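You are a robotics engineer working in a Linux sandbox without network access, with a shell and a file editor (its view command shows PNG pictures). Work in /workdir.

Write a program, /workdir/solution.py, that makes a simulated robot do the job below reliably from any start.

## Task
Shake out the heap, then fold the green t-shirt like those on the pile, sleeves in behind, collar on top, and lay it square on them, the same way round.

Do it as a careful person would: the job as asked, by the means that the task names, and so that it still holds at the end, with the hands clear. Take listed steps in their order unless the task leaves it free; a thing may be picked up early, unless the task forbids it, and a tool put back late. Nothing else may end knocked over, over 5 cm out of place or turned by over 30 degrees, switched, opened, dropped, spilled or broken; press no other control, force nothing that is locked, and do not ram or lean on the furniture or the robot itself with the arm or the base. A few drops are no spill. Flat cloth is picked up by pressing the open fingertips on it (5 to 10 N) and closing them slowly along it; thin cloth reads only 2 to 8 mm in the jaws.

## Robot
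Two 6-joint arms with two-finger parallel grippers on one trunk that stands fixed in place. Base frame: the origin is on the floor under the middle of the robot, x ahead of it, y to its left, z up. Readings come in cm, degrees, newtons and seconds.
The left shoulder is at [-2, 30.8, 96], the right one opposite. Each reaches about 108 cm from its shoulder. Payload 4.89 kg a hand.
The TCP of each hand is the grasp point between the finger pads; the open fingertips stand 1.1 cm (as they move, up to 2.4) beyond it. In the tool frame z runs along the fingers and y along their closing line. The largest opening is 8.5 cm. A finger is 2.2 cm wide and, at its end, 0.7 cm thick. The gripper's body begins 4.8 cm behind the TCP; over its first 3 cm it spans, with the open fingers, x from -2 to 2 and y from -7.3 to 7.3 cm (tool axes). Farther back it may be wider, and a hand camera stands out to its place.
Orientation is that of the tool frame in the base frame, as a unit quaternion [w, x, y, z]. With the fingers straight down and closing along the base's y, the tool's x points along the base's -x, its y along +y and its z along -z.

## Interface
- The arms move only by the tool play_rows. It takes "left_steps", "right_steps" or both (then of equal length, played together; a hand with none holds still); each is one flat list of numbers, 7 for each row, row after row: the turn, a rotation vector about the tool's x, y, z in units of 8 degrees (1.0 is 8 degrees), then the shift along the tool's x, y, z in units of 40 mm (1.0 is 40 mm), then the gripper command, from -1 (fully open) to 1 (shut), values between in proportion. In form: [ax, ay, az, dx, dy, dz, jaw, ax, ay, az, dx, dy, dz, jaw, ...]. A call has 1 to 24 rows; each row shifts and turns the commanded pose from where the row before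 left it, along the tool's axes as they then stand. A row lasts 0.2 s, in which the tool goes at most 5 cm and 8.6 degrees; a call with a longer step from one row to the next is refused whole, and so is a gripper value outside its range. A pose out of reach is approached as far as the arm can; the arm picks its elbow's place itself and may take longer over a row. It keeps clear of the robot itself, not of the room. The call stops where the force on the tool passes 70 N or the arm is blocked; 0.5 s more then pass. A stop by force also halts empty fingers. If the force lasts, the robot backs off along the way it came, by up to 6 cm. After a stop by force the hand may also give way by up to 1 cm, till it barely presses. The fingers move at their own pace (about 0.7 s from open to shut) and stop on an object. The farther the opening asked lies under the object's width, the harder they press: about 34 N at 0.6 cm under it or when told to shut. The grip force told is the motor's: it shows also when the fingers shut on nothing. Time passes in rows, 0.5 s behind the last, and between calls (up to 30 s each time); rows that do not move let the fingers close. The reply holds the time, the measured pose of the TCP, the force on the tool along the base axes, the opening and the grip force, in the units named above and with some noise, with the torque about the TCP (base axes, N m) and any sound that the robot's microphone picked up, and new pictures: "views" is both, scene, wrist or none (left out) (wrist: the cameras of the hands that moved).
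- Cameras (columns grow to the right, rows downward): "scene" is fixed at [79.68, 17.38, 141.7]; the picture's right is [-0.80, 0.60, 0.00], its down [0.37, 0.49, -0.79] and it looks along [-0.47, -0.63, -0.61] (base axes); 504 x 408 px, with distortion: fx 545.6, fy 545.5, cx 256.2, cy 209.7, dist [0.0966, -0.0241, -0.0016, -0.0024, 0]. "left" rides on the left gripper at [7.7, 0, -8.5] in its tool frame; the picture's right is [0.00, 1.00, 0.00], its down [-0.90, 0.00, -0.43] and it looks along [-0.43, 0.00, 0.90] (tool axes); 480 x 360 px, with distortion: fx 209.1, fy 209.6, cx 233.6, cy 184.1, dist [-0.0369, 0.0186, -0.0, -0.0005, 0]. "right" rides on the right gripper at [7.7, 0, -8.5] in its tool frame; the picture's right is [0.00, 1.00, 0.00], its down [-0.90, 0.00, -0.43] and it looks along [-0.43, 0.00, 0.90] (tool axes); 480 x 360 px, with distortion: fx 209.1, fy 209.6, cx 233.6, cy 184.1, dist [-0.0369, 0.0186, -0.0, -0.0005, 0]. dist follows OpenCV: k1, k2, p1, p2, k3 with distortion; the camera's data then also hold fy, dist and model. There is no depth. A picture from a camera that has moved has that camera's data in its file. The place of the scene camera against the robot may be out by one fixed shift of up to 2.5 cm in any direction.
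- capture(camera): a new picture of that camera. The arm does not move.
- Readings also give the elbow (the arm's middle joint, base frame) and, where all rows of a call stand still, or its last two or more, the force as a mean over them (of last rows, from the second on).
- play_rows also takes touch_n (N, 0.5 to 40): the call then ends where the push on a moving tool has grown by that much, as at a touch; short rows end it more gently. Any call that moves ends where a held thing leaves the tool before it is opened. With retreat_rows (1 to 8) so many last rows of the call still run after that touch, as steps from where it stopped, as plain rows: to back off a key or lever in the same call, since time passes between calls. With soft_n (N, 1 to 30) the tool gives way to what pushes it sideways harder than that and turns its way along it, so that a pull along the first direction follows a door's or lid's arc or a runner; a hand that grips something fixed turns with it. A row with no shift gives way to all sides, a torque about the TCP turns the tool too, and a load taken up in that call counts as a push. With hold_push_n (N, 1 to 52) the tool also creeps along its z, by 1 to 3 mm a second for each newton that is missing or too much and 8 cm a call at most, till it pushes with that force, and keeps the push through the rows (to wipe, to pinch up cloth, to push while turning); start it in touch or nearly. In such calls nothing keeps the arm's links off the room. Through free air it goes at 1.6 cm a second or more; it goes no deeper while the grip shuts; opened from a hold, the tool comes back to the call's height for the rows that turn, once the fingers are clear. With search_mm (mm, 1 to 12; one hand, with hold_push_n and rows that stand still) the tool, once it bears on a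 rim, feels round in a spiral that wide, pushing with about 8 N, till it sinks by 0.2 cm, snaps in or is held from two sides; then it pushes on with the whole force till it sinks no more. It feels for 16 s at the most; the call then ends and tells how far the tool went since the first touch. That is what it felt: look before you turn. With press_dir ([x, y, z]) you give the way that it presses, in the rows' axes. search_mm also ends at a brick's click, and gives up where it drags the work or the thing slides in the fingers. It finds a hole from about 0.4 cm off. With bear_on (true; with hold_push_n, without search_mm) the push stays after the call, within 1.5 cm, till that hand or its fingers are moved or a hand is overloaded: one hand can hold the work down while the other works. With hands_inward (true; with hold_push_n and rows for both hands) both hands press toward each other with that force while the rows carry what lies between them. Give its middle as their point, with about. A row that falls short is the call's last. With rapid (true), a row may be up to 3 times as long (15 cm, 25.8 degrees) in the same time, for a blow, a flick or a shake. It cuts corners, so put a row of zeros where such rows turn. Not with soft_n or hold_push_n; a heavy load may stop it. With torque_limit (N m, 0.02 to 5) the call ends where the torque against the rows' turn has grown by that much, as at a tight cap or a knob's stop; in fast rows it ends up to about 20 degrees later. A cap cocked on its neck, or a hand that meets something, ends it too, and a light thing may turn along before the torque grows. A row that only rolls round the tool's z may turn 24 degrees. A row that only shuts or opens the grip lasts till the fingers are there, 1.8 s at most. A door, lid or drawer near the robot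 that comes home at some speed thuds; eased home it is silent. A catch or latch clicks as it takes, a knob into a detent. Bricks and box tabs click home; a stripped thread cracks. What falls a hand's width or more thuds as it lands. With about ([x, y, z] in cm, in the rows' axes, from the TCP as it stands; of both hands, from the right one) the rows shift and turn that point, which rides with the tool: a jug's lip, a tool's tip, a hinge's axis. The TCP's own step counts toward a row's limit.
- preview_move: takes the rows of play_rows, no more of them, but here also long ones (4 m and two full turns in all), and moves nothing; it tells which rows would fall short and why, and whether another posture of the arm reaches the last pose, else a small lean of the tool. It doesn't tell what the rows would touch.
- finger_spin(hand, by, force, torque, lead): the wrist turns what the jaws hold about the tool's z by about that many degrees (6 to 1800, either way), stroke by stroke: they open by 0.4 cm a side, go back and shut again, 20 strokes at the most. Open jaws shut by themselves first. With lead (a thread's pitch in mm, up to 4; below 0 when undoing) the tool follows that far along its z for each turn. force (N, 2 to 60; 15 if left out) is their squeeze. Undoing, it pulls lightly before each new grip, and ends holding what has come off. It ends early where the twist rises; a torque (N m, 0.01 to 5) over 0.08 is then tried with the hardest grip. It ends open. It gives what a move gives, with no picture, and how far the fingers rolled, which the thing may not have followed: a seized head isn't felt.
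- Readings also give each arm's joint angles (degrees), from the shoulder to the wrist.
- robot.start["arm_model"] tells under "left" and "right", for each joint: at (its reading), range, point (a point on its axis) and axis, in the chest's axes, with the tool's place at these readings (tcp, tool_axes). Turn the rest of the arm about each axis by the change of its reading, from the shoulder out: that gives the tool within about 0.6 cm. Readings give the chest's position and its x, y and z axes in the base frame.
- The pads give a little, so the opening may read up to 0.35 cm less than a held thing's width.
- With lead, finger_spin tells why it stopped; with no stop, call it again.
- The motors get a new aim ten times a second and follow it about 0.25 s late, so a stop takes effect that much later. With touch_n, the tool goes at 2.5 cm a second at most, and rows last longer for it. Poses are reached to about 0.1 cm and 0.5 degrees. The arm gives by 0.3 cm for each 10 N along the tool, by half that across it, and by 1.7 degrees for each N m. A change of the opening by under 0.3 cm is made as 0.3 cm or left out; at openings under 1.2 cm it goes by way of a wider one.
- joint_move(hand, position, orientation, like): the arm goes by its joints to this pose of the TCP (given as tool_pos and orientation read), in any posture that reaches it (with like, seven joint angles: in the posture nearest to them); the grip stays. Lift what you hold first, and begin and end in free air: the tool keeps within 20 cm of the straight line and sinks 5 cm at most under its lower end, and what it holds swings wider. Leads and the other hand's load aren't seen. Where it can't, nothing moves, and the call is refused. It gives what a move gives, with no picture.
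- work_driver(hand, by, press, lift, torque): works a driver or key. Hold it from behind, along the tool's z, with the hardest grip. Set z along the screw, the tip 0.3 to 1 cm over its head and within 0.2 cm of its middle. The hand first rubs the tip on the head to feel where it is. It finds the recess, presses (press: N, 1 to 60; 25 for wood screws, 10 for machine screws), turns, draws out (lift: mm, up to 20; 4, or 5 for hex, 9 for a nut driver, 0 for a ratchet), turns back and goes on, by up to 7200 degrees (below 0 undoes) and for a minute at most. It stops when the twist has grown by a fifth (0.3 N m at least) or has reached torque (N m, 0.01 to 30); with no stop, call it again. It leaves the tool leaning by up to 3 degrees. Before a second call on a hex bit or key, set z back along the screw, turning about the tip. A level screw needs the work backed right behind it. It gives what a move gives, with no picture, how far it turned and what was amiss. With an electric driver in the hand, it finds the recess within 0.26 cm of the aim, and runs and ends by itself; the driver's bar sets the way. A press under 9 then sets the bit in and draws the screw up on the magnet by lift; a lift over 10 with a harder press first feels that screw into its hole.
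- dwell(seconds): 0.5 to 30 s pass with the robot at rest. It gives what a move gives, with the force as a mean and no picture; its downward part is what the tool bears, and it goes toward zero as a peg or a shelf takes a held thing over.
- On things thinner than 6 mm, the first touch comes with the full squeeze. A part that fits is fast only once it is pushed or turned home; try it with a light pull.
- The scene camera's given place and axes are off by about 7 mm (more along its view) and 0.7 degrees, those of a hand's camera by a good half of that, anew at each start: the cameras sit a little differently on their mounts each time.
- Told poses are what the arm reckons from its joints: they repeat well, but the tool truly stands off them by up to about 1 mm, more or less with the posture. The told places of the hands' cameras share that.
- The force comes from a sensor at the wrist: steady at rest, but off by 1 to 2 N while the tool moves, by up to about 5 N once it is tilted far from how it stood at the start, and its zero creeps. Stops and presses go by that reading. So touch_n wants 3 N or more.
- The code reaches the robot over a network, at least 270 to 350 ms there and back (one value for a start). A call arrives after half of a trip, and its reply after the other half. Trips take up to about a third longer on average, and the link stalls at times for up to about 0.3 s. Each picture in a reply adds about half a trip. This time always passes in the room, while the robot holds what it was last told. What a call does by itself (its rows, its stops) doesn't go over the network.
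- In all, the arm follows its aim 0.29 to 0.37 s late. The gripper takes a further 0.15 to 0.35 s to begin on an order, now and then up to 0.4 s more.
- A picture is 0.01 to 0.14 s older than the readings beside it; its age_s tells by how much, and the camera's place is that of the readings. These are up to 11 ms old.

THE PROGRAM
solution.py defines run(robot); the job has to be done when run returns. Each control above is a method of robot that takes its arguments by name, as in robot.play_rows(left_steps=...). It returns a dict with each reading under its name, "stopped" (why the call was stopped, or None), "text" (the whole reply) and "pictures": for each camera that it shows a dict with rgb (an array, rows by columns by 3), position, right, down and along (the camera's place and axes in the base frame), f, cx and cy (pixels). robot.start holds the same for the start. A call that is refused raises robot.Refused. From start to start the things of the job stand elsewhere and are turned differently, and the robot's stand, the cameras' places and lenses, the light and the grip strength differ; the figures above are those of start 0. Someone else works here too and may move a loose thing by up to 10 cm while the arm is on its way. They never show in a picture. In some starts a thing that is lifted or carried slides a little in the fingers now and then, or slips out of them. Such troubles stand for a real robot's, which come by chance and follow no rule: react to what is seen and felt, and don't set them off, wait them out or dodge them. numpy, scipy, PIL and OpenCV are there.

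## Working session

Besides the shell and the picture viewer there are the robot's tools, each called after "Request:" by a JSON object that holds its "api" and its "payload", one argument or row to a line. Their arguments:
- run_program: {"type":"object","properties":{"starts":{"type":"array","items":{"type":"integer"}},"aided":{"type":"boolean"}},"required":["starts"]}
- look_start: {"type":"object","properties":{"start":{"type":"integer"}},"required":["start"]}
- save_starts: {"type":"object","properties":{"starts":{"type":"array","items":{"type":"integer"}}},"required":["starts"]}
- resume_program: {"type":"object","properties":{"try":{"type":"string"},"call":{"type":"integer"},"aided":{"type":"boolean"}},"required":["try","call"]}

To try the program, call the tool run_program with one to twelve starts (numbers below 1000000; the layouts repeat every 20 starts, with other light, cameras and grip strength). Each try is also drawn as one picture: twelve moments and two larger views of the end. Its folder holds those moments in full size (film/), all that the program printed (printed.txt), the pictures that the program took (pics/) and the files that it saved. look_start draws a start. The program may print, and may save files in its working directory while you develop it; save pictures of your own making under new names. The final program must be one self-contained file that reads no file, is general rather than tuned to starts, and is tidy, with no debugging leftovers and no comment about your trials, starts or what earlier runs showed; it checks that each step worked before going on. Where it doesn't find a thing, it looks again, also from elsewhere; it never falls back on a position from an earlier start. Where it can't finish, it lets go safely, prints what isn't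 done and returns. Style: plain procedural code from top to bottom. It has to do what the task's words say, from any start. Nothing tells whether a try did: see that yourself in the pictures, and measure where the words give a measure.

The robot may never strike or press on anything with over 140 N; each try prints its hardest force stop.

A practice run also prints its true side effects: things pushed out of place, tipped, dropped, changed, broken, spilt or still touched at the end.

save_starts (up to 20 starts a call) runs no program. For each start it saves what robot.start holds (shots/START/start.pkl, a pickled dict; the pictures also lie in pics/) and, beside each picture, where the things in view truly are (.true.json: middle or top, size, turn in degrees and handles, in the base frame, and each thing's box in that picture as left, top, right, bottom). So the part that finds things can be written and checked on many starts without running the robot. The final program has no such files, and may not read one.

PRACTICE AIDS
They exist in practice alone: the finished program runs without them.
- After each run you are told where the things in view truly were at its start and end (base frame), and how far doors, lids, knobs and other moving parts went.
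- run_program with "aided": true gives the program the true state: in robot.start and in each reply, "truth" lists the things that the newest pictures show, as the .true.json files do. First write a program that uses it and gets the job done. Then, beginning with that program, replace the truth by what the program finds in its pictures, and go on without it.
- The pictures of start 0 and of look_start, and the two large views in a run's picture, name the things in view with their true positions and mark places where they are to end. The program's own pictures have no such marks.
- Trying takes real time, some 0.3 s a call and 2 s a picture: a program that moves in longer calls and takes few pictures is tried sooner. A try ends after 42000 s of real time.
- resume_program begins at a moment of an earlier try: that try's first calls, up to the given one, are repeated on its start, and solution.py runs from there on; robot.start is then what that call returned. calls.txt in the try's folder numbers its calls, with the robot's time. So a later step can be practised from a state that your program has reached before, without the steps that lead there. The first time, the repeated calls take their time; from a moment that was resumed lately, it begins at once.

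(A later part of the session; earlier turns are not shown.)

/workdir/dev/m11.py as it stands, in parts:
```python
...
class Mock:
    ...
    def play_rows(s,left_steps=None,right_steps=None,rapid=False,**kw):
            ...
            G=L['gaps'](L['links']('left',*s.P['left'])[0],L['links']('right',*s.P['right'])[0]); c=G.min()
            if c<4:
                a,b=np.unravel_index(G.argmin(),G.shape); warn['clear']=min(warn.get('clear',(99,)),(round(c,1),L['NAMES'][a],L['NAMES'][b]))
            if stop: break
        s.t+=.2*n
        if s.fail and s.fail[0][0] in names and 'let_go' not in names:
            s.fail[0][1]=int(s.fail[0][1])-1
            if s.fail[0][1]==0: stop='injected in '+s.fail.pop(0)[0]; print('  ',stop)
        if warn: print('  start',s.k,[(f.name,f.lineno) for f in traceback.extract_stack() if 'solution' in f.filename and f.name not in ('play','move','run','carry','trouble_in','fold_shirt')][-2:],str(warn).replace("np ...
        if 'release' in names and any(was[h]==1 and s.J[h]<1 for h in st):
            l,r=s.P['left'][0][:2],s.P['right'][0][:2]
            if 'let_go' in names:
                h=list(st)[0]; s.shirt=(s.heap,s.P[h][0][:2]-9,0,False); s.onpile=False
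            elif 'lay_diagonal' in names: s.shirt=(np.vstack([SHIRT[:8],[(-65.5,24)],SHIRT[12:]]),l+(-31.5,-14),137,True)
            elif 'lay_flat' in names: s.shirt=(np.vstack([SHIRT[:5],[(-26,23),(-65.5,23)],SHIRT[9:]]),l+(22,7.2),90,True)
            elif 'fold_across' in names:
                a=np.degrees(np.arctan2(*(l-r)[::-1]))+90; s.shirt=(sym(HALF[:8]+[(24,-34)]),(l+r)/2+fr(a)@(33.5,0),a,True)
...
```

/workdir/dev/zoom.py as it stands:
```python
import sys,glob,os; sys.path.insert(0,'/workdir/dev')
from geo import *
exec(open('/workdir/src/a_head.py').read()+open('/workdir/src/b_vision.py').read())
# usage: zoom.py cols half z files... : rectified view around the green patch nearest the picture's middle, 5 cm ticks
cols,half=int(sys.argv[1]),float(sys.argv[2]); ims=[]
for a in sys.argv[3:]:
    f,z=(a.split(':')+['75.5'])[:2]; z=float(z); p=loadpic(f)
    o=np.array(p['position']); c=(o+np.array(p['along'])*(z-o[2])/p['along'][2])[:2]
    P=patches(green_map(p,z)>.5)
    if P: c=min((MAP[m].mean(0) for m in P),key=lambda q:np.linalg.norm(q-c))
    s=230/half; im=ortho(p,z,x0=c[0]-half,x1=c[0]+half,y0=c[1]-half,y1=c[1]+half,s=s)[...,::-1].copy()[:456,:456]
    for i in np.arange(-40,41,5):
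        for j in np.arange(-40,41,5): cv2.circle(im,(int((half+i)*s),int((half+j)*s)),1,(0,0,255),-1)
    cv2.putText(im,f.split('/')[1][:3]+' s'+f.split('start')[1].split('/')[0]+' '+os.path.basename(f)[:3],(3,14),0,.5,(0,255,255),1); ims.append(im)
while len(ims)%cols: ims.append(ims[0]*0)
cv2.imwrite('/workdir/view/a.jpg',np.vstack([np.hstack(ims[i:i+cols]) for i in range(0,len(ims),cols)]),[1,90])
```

View /workdir/view/c.jpg

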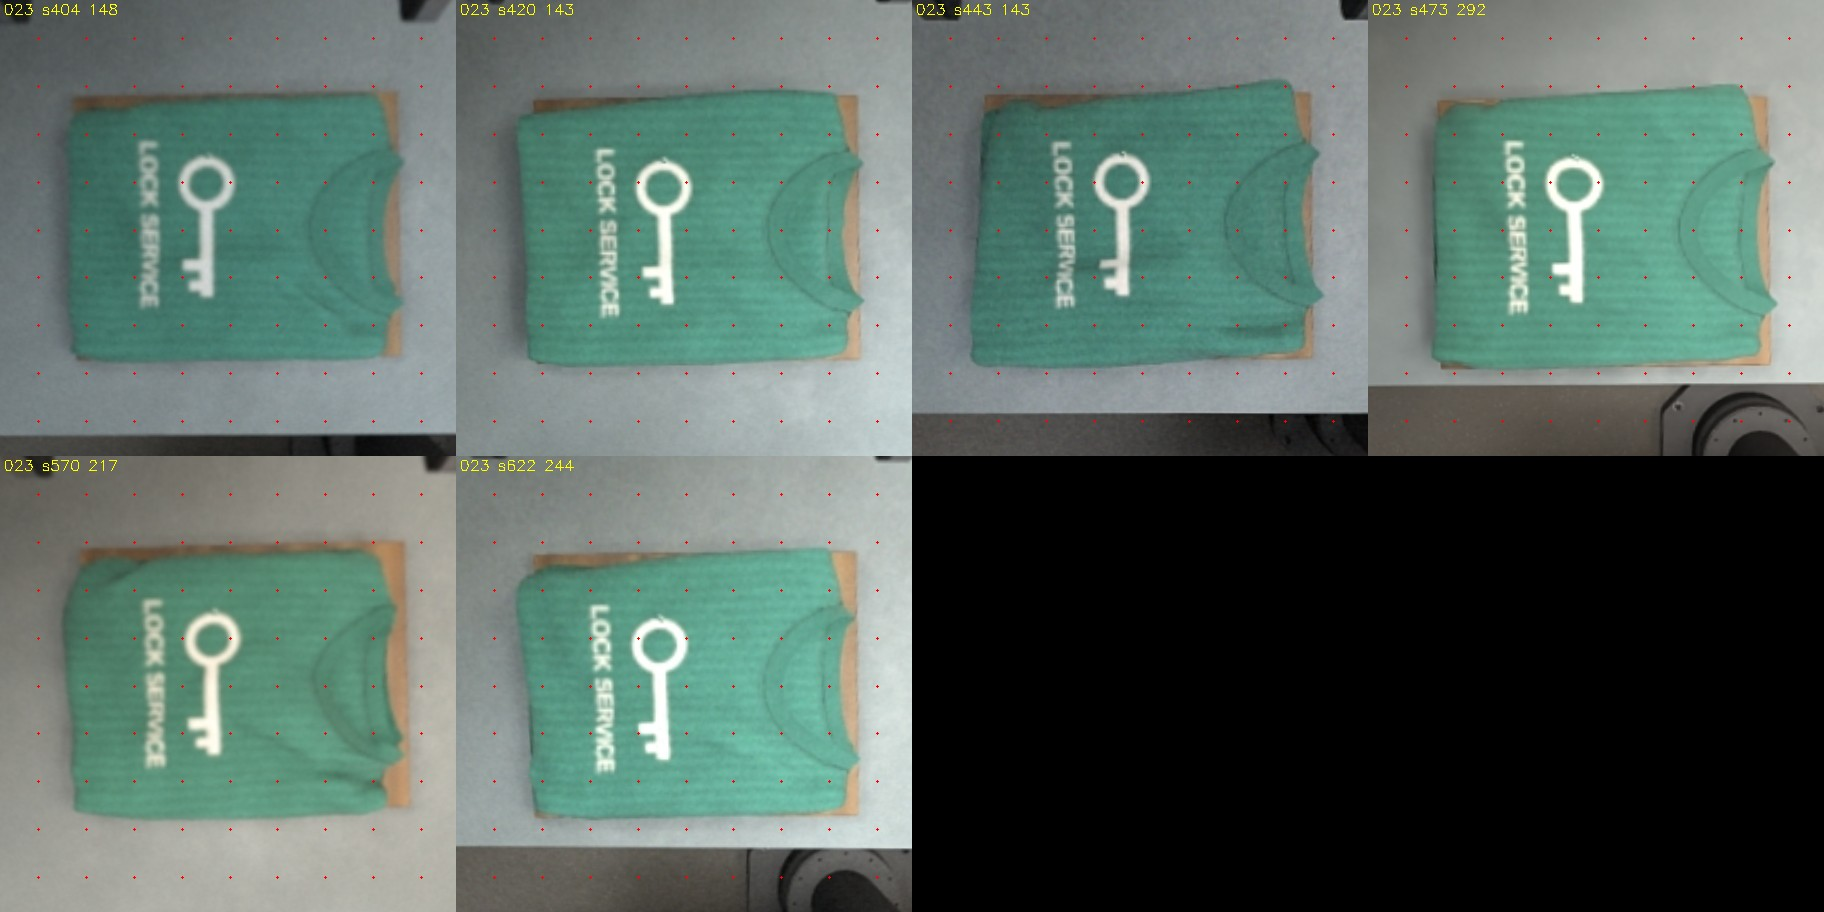

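View /workdir/view/a.jpg

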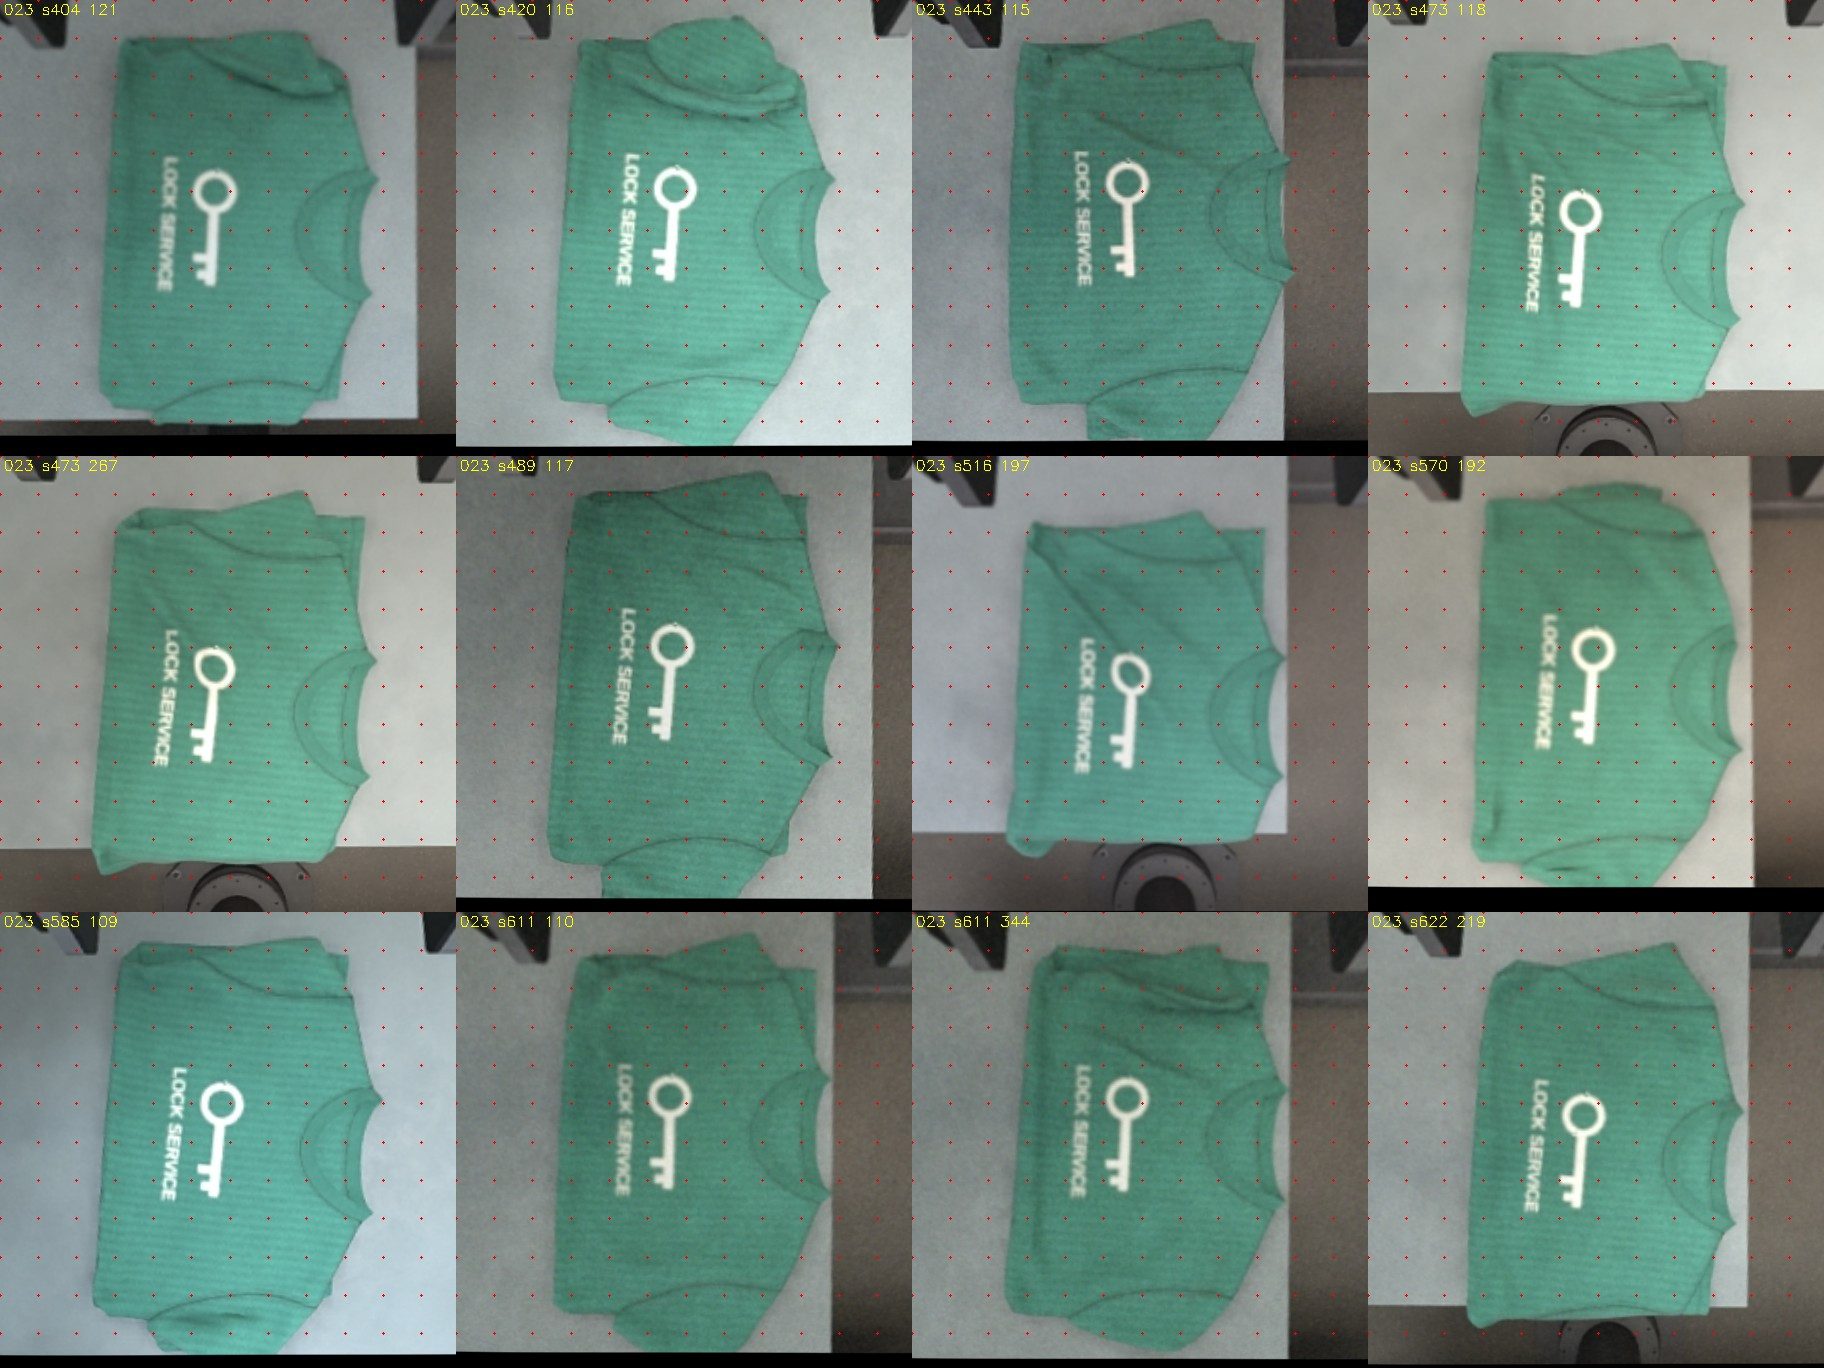

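```bash
cd /workdir; python3 dev/v10.py runs/023_start{404,420,443,473,570,622}; grep -E "SURVEY|pinched|slack|HALF|FLAT|cross hang t|short" runs/023_start516/log.txt | sed 's/np.float64//g' | cut -c1-330 | sed -n 1,24p; for d in runs/02[013]*; do echo $d $(grep -o "'near_edge': [0-9.]*" $d/log.txt) $(grep -B3 "^over" $d/log.txt | grep pinched | sed -E 's/F\[[^]]*\]//g' | cut -c16-130 | tail -1); done | sort -k3 -n | tail -16
```

```text
023_start404   near [ 0.   0.5  0.2  0.1  0.5] far [-0.7  0.1  0.3 -0.2 -0.2] fold [-0.5 -0.5 -0.2] top [ 0.2  0.   1.2] neck [-0.1 -1. ] pile w 27.1
023_start420   near [ 0.2  0.5  0.5  0.2 -0.2] far [-0.5  0.5  0.8  1.   0.7] fold [ 0.  -0.1  0.7] top [ 0.5  0.   1. ] neck [-0.2 -0.2] pile w 27.0
023_start443   near [ 0.7  1.   0.5 -0.  -0.5] far [-0.  -0.   0.5  0.7  1.2] fold [ 1.  -0.2 -0.8] top [ 0.7  0.7  1. ] neck [ 0.2  0.1] pile w 27.3
023_start473   near [ 0.   0.2  0.  -0.3 -0.7] far [ 0.2  1.   1.   0.8  1. ] fold [-0.2 -0.7 -0.7] top [ 0.7  0.2  1. ] neck [ 0.2 -0.2] pile w 27.5
023_start570   near [ 0.5  1.2  1.   1.   0.5] far [-0.3 -0.  -0.2 -0.7 -1. ] fold [ 0.2  0.5 -0.2] top [-0.8 -0.7  0.2] neck [-0.2 -0.9] pile w 26.8
023_start622   near [ 0.   0.2  0.   0.  -0.3] far [-0.3 -0.   0.3  0.2  0.5] fold [-0.8 -0.3  0.7] top [ 0.5 -0.3  0.5] neck [-0.5 -0.4] pile w 27.0
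mean           near [ 0.2  0.6  0.4  0.2 -0.1] far [-0.3  0.2  0.4  0.3  0.4] fold [-0.  -0.2 -0.1] top [ 0.3 -0.   0.8] neck [-0.1 -0.4]
sd             near [ 0.3  0.4  0.3  0.4  0.5] far [ 0.3  0.4  0.4  0.6  0.8] fold [ 0.6  0.4  0.6] top [ 0.5  0.5  0.3] neck [ 0.2  0.4]
max            near [ 0.7  1.2  1.   1.   0.5] far [ 0.2  1.   1.   1.   1.2] fold [ 1.   0.5  0.7] top [ 0.7  0.7  1.2] neck [ 0.2  0.1]
pile [ 13.4  13.3  13.5  13.6  13.8  13.5  13.3  13.6  13.7  13.8  17.1  17.   16.7  16.   16.5  15.8]
SURVEY {'table': 74.0, 'walls': array([117.83, 137.95]), 'right_edge': -15.05, 'loaded': False, 'pile': {'middle': array([64.12, 61.01]), 'angle': (-18.182766174085273), 'size': array([34.44, 27.55]), 'fullness': (0.9839616119530887)}, 'shirt': array([70.33, -1.8 ]), 'pile_top': 78.79, 'near_edge': 37.83, 'clear': 16.2, 'size': 
pinched t 95.5 | l [76.49, 9.71, 76.58] F[0.9, 1.8, 8.0] gap 0.43 g 39.3 j 14.6 | r [47.93, -35.0, 115.99] F[-0.1, 0.5, 0.0] gap 8.51 g 0.1 j -8.8
pinched t 149.6 | l [47.74, 10.19, 76.63] F[-0.1, 0.1, 7.4] gap 0.33 g 39.6 j -19.9 | r [86.39, -26.12, 83.96] F[0.2, 0.4, 0.1] gap 0.4 g 39.3 j -88.2
pinched t 215.5 | l [75.45, 26.36, 76.84] F[0.4, 1.1, 8.3] gap 0.69 g 24.5 j 1.9 | r [48.02, -35.14, 115.8] F[-0.1, 0.8, -0.2] gap 8.51 g 0.1 j -9.3
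pinched t 310.9 | l [79.29, 29.03, 76.65] F[0.6, 0.2, 7.7] gap 0.4 g 39.6 j -0.5 | r [47.93, -34.92, 116.07] F[-0.4, 0.7, -0.3] gap 8.51 g 0.1 j -8.6
pinched t 367.1 | l [52.41, 5.76, 76.64] F[-0.2, 0.5, 7.4] gap 0.26 g 40.0 j -12.1 | r [86.52, -28.53, 84.03] F[-0.3, 0.9, -0.5] gap 0.23 g 39.9 j -90.0
FLAT -20.9 22.66 [((-50.88295888027933), (-2.8668645349151833)), ((-56.29932087242767), (-0.9944140563243316)), ((-55.40329521351151), (-2.6501426142020073))]
pinched t 409.5 | l [80.26, 17.95, 76.66] F[-1.9, 0.8, 7.8] gap 0.4 g 13.2 j -157.0 | r [41.67, 17.13, 76.66] F[0.0, 1.0, 5.6] gap 0.36 g 39.6 j 32.5
cross hang t 422.5 | l [33.38, -16.08, 115.12] F[0.0, 0.5, -1.2] gap 0.36 g 12.9 j 44.8 | r [73.63, -19.56, 115.05] F[-0.4, 0.0, -1.2] gap 0.33 g 39.3 j -160.1
HALF [((-34.216476571139815), (-28.467989313919766)), ((-34.31969270020712), (-1.0899087585460168)), ((-33.62960417310991), (-0.8308779358868362)), ((-33.387776038628616), (-0.8561867181582103)), ((-33.26972908608428), (-1.7436109093056436))] ((-18.65950515073037), (24.607787539670518)) clear 21.75
slack t 491.9 | l [41.23, 18.74, 76.98] F[0.0, -0.3, 5.7] gap 0.76 g 22.9 j -77.0 | r [39.99, -8.18, 76.78] F[-0.3, 0.9, 5.3] gap 0.43 g 4.1 j -59.2
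pinched t 495.7 | l [41.23, 18.74, 76.98] F[0.1, -0.4, 5.6] gap 0.76 g 23.5 j -77.0 | r [39.98, -8.17, 76.83] F[-0.5, -0.1, 1.2] gap 0.33 g 36.4 j -59.1
pinched t 505.0 | l [41.22, 18.75, 76.98] F[-0.1, -0.4, 5.5] gap 0.76 g 23.0 j -77.0 | r [38.32, -6.73, 76.7] F[-0.6, 2.2, 7.2] gap 0.26 g 39.8 j -52.5
pinched t 514.7 | l [41.22, 18.75, 76.98] F[-0.2, 0.1, 5.9] gap 0.76 g 22.5 j -77.0 | r [36.53, -5.26, 75.87] F[-0.1, 0.0, -0.3] gap 0.0 g 23.0 j -45.1
pinched t 522.5 | l [41.22, 18.75, 76.97] F[-0.6, 0.1, 6.3] gap 0.76 g 22.8 j -77.0 | r [36.59, -5.24, 76.12] F[-0.6, -0.4, -0.1] gap 0.0 g 32.0 j -45.2
pinched t 597.6 | l [74.7, 9.72, 77.27] F[0.1, 0.6, 6.5] gap 0.59 g 21.7 j 14.8 | r [48.09, -34.94, 115.98] F[-0.5, -0.5, -0.2] gap 8.51 g 0.0 j -8.8
pinched t 692.8 | l [74.76, 30.31, 76.88] F[-0.6, 0.7, 7.2] gap 0.43 g 39.8 j -1.3 | r [47.85, -34.83, 116.17] F[-0.8, -0.2, -0.6] gap 8.48 g 0.1 j -8.5
pinched t 752.7 | l [44.45, 14.7, 76.65] F[-0.2, 0.8, 5.2] gap 0.36 g 9.7 j -31.0 | r [86.55, -27.42, 84.0] F[-1.0, 0.4, -0.3] gap 0.17 g 39.6 j -89.2
runs/023_start546 'near_edge': 28.01
runs/021_start244 'near_edge': 28.27 | l [42.72, 15.27, 76.86] gap 0.57 g 35.4 j -73.3 | r [41.72, -11.21, 77.02] gap 0.76 g 18.0 j -63.7
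runs/023_start404 'near_edge': 28.3 | l [41.91, 14.84, 76.87] gap 0.68 g 12.7 j -74.0 | r [40.18, -13.15, 76.86] gap 0.64 g 15.4 j -63.2
runs/020_start9006 'near_edge': 28.48 | l [43.09, 21.57, 76.84] gap 0.65 g 10.4 j -85.5 | r [40.18, -5.65, 76.9] gap 0.68 g 31.8 j -53.3
runs/021_start172 'near_edge': 28.54 | l [42.98, 15.29, 76.83] gap 0.51 g 17.5 j -75.5 | r [41.45, -11.9, 76.81] gap 0.72 g 17.1 j -62.2
runs/020_start2004 'near_edge': 28.66 | l [41.55, 15.94, 76.87] gap 0.65 g 20.3 j -75.7 | r [39.46, -12.03, 76.8] gap 0.79 g 16.9 j -61.4
runs/020_start6015 'near_edge': 28.75 | l [43.16, 21.23, 76.78] gap 0.65 g 26.4 j -83.6 | r [41.17, -6.64, 76.84] gap 0.65 g 20.1 j -55.4
runs/021_start148 'near_edge': 28.82 | l [43.17, 26.13, 76.96] gap 0.65 g 28.3 j -89.6 | r [41.49, -1.66, 76.77] gap 0.59 g 13.5 j -52.3
runs/020_start1002 'near_edge': 32.73 | l [42.18, 16.09, 76.87] gap 0.7 g 13.0 j -74.9 | r [40.81, -11.7, 76.87] gap 0.7 g 19.0 j -62.9
runs/023_start622 'near_edge': 32.78 | l [42.5, 14.7, 76.84] gap 0.68 g 15.6 j -76.1 | r [39.9, -12.64, 76.81] gap 0.65 g 15.6 j -60.5
runs/021_start322 'near_edge': 33.24 | l [42.62, 14.65, 76.83] gap 0.59 g 30.0 j -74.4 | r [40.79, -11.97, 76.84] gap 0.81 g 16.3 j -62.3
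runs/021_start121 'near_edge': 33.45 | l [43.9, 15.16, 76.86] gap 0.78 g 15.4 j -75.3 | r [41.86, -12.47, 76.8] gap 0.78 g 15.4 j -63.1
runs/023_start516 'near_edge': 37.83
runs/021_start193 'near_edge': 38.12 | l [44.78, 15.39, 76.89] gap 0.72 g 26.4 j -77.4 | r [42.21, -10.97, 76.84] gap 0.69 g 16.5 j -60.3
runs/020_start11016 'near_edge': 38.24 | l [44.55, 20.93, 76.87] gap 0.72 g 22.3 j -83.4 | r [42.29, -6.42, 76.82] gap 0.72 g 12.2 j -56.1
runs/023_start473 'near_edge': 38.47 | l [45.32, 15.69, 76.79] gap 0.65 g 22.6 j -77.7 | r [43.07, -11.64, 76.9] gap 0.73 g 12.0 j -61.8
```

```bash
cd /workdir; R=runs/023_start; python3 dev/zoom.py 4 48 ${R}489/pics/{085,227,277,239}_left.png ${R}538/pics/{136,180,222,264}_left.png ${R}585/pics/{187,229,269,308}_left.png
```

```text
(no output)
```

View /workdir/view/a.jpg

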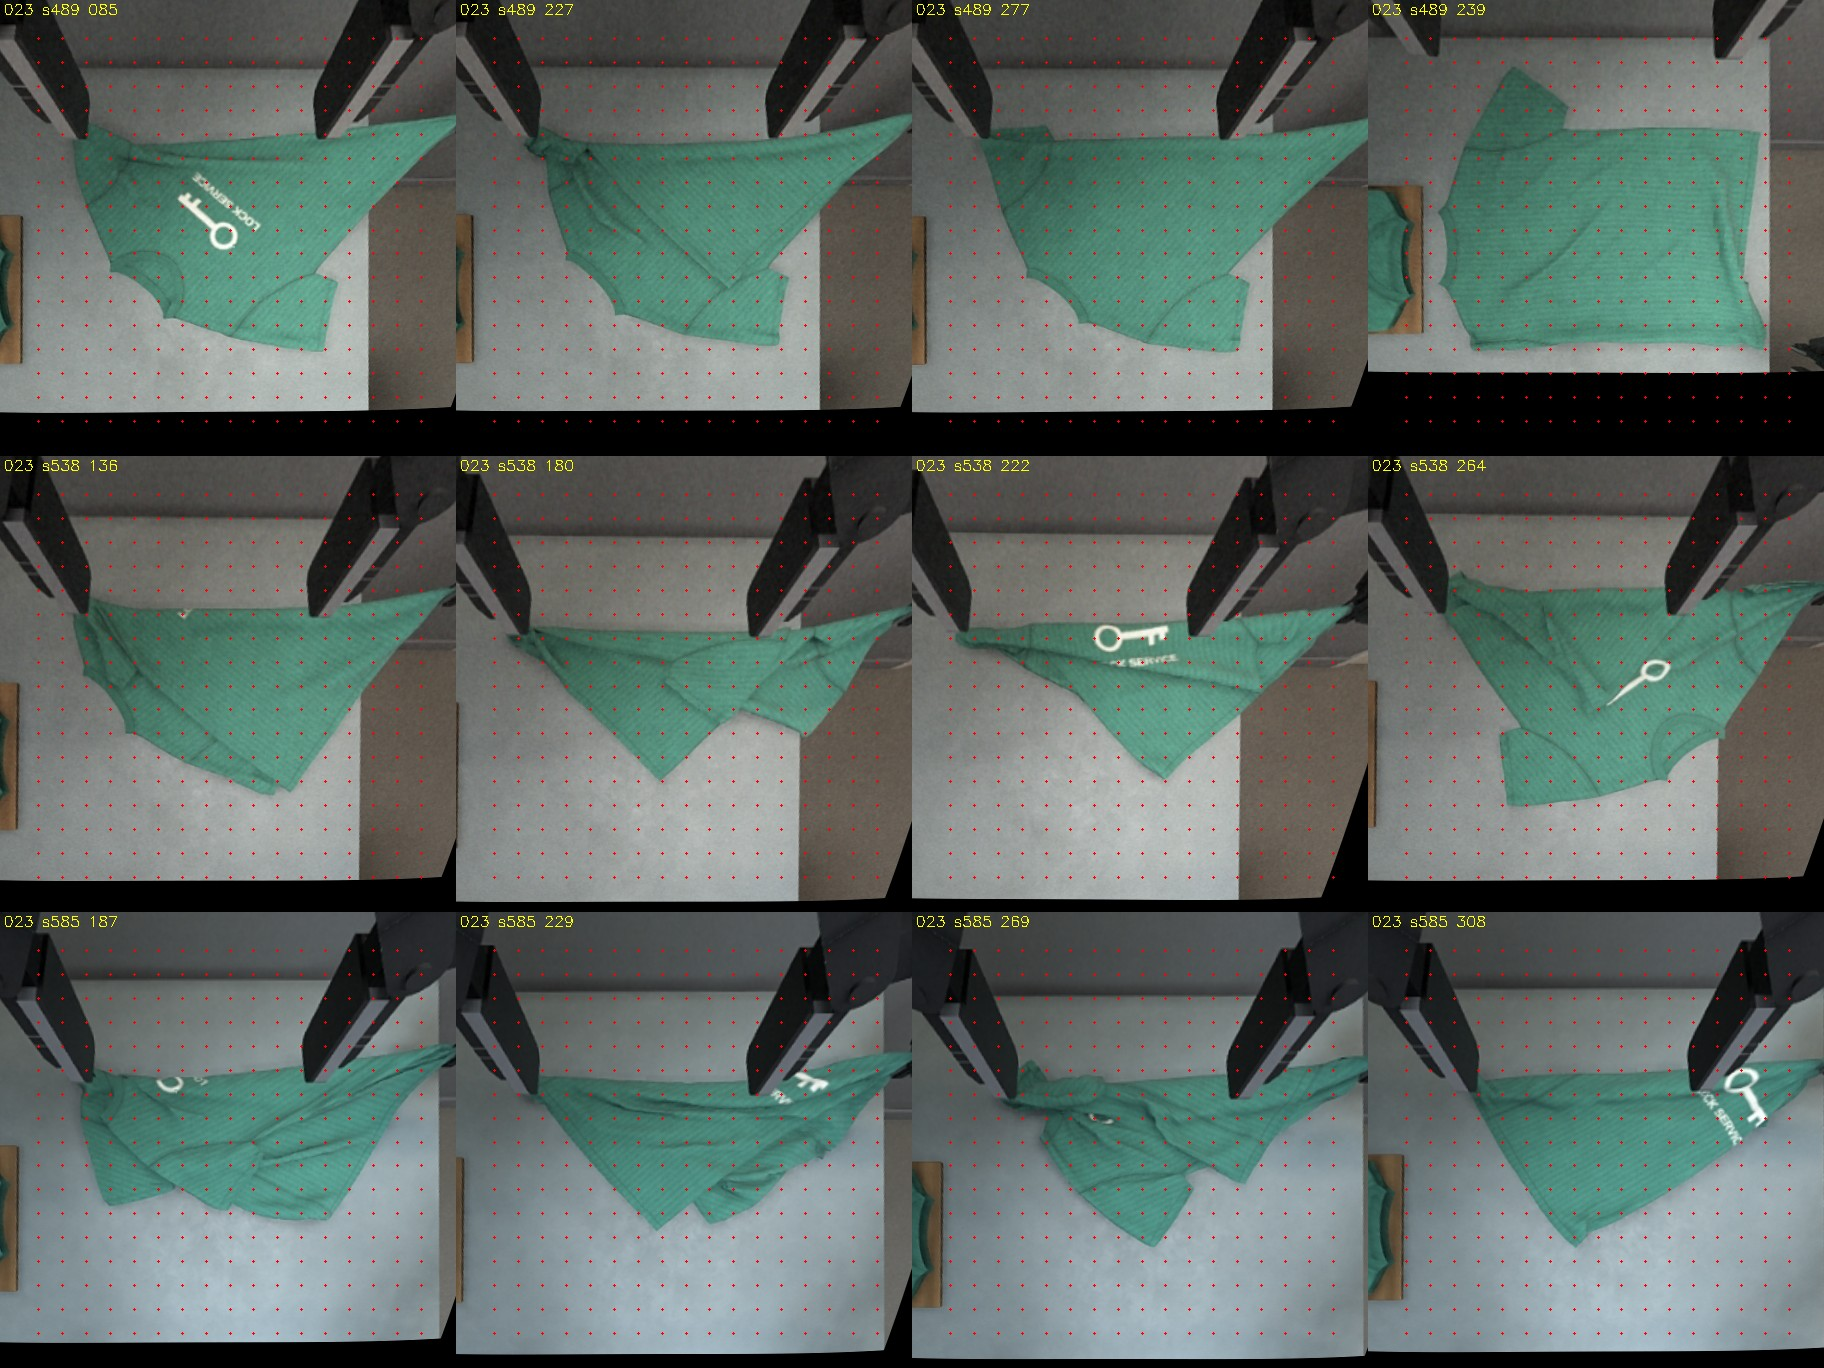

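```bash
cd /workdir; ls; ls src dev old runs | head -150; wc -l src/*
```

```text
dev
old
pics
runs
shots
solution.py
src
start0
view
dev:
arm.py
build.sh
e1.py
e10.py
e10a.py
e11.py
e12.py
e13.py
e2.py
e3.py
e4.py
e5.py
e6.py
e7.py
e8a.py
e9.py
geo.py
h1.py
h2.py
h3.py
half.py
kin.py
lib.py
lib2.py
lib3.py
m10.py
m11.py
m5.py
m6.py
m9.py
mock.py
mock.sh
mont.py
mx.py
ov.py
st2.py
stage.py
stages.py
stk.py
v1.py
v10.py
v11.py
v2.py
v3.py
v4.py
v5.py
v6.py
v7.py
v8.py
v9.py
x1.py
x2.py
x3.py
x_base.py
xv.py
zoom.py

old:
solution_021.py
src_015
src_016
src_020
src_021
src_e9

runs:
002_start1
003_start0
004_start0
004_start12
004_start5
005_start11
005_start12
005_start14
005_start15
005_start16
005_start17
005_start18
005_start19
005_start3
005_start6
005_start7
005_start9
006_start11
006_start12
006_start14
006_start15
006_start16
006_start18
006_start19
006_start6
006_start7
006_start9
007_start11
007_start12
007_start14
007_start15
007_start16
007_start18
007_start19
007_start3
007_start6
007_start7
007_start9
008_start0
008_start1
008_start11
008_start12
008_start14
008_start15
008_start16
008_start18
008_start19
008_start3
008_start6
008_start9
009_start0
009_start1
009_start11
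009_start12
009_start15
009_start3
009_start6
010_start1
010_start11
010_start12
010_start15
010_start16
010_start19
010_start3
010_start9
011_start0
011_start1
011_start11
011_start12
011_start14
011_start15
011_start18
011_start19
011_start3
011_start6
011_start7
011_start9
012_start0
012_start1
012_start10
012_start13
012_start16
012_start17
   72 src/a_head.py
  221 src/b_vision.py
  229 src/c_motion.py
  140 src/d_pile.py
   23 src/dbg.py
  400 src/e_fold.py
 1085 total
```

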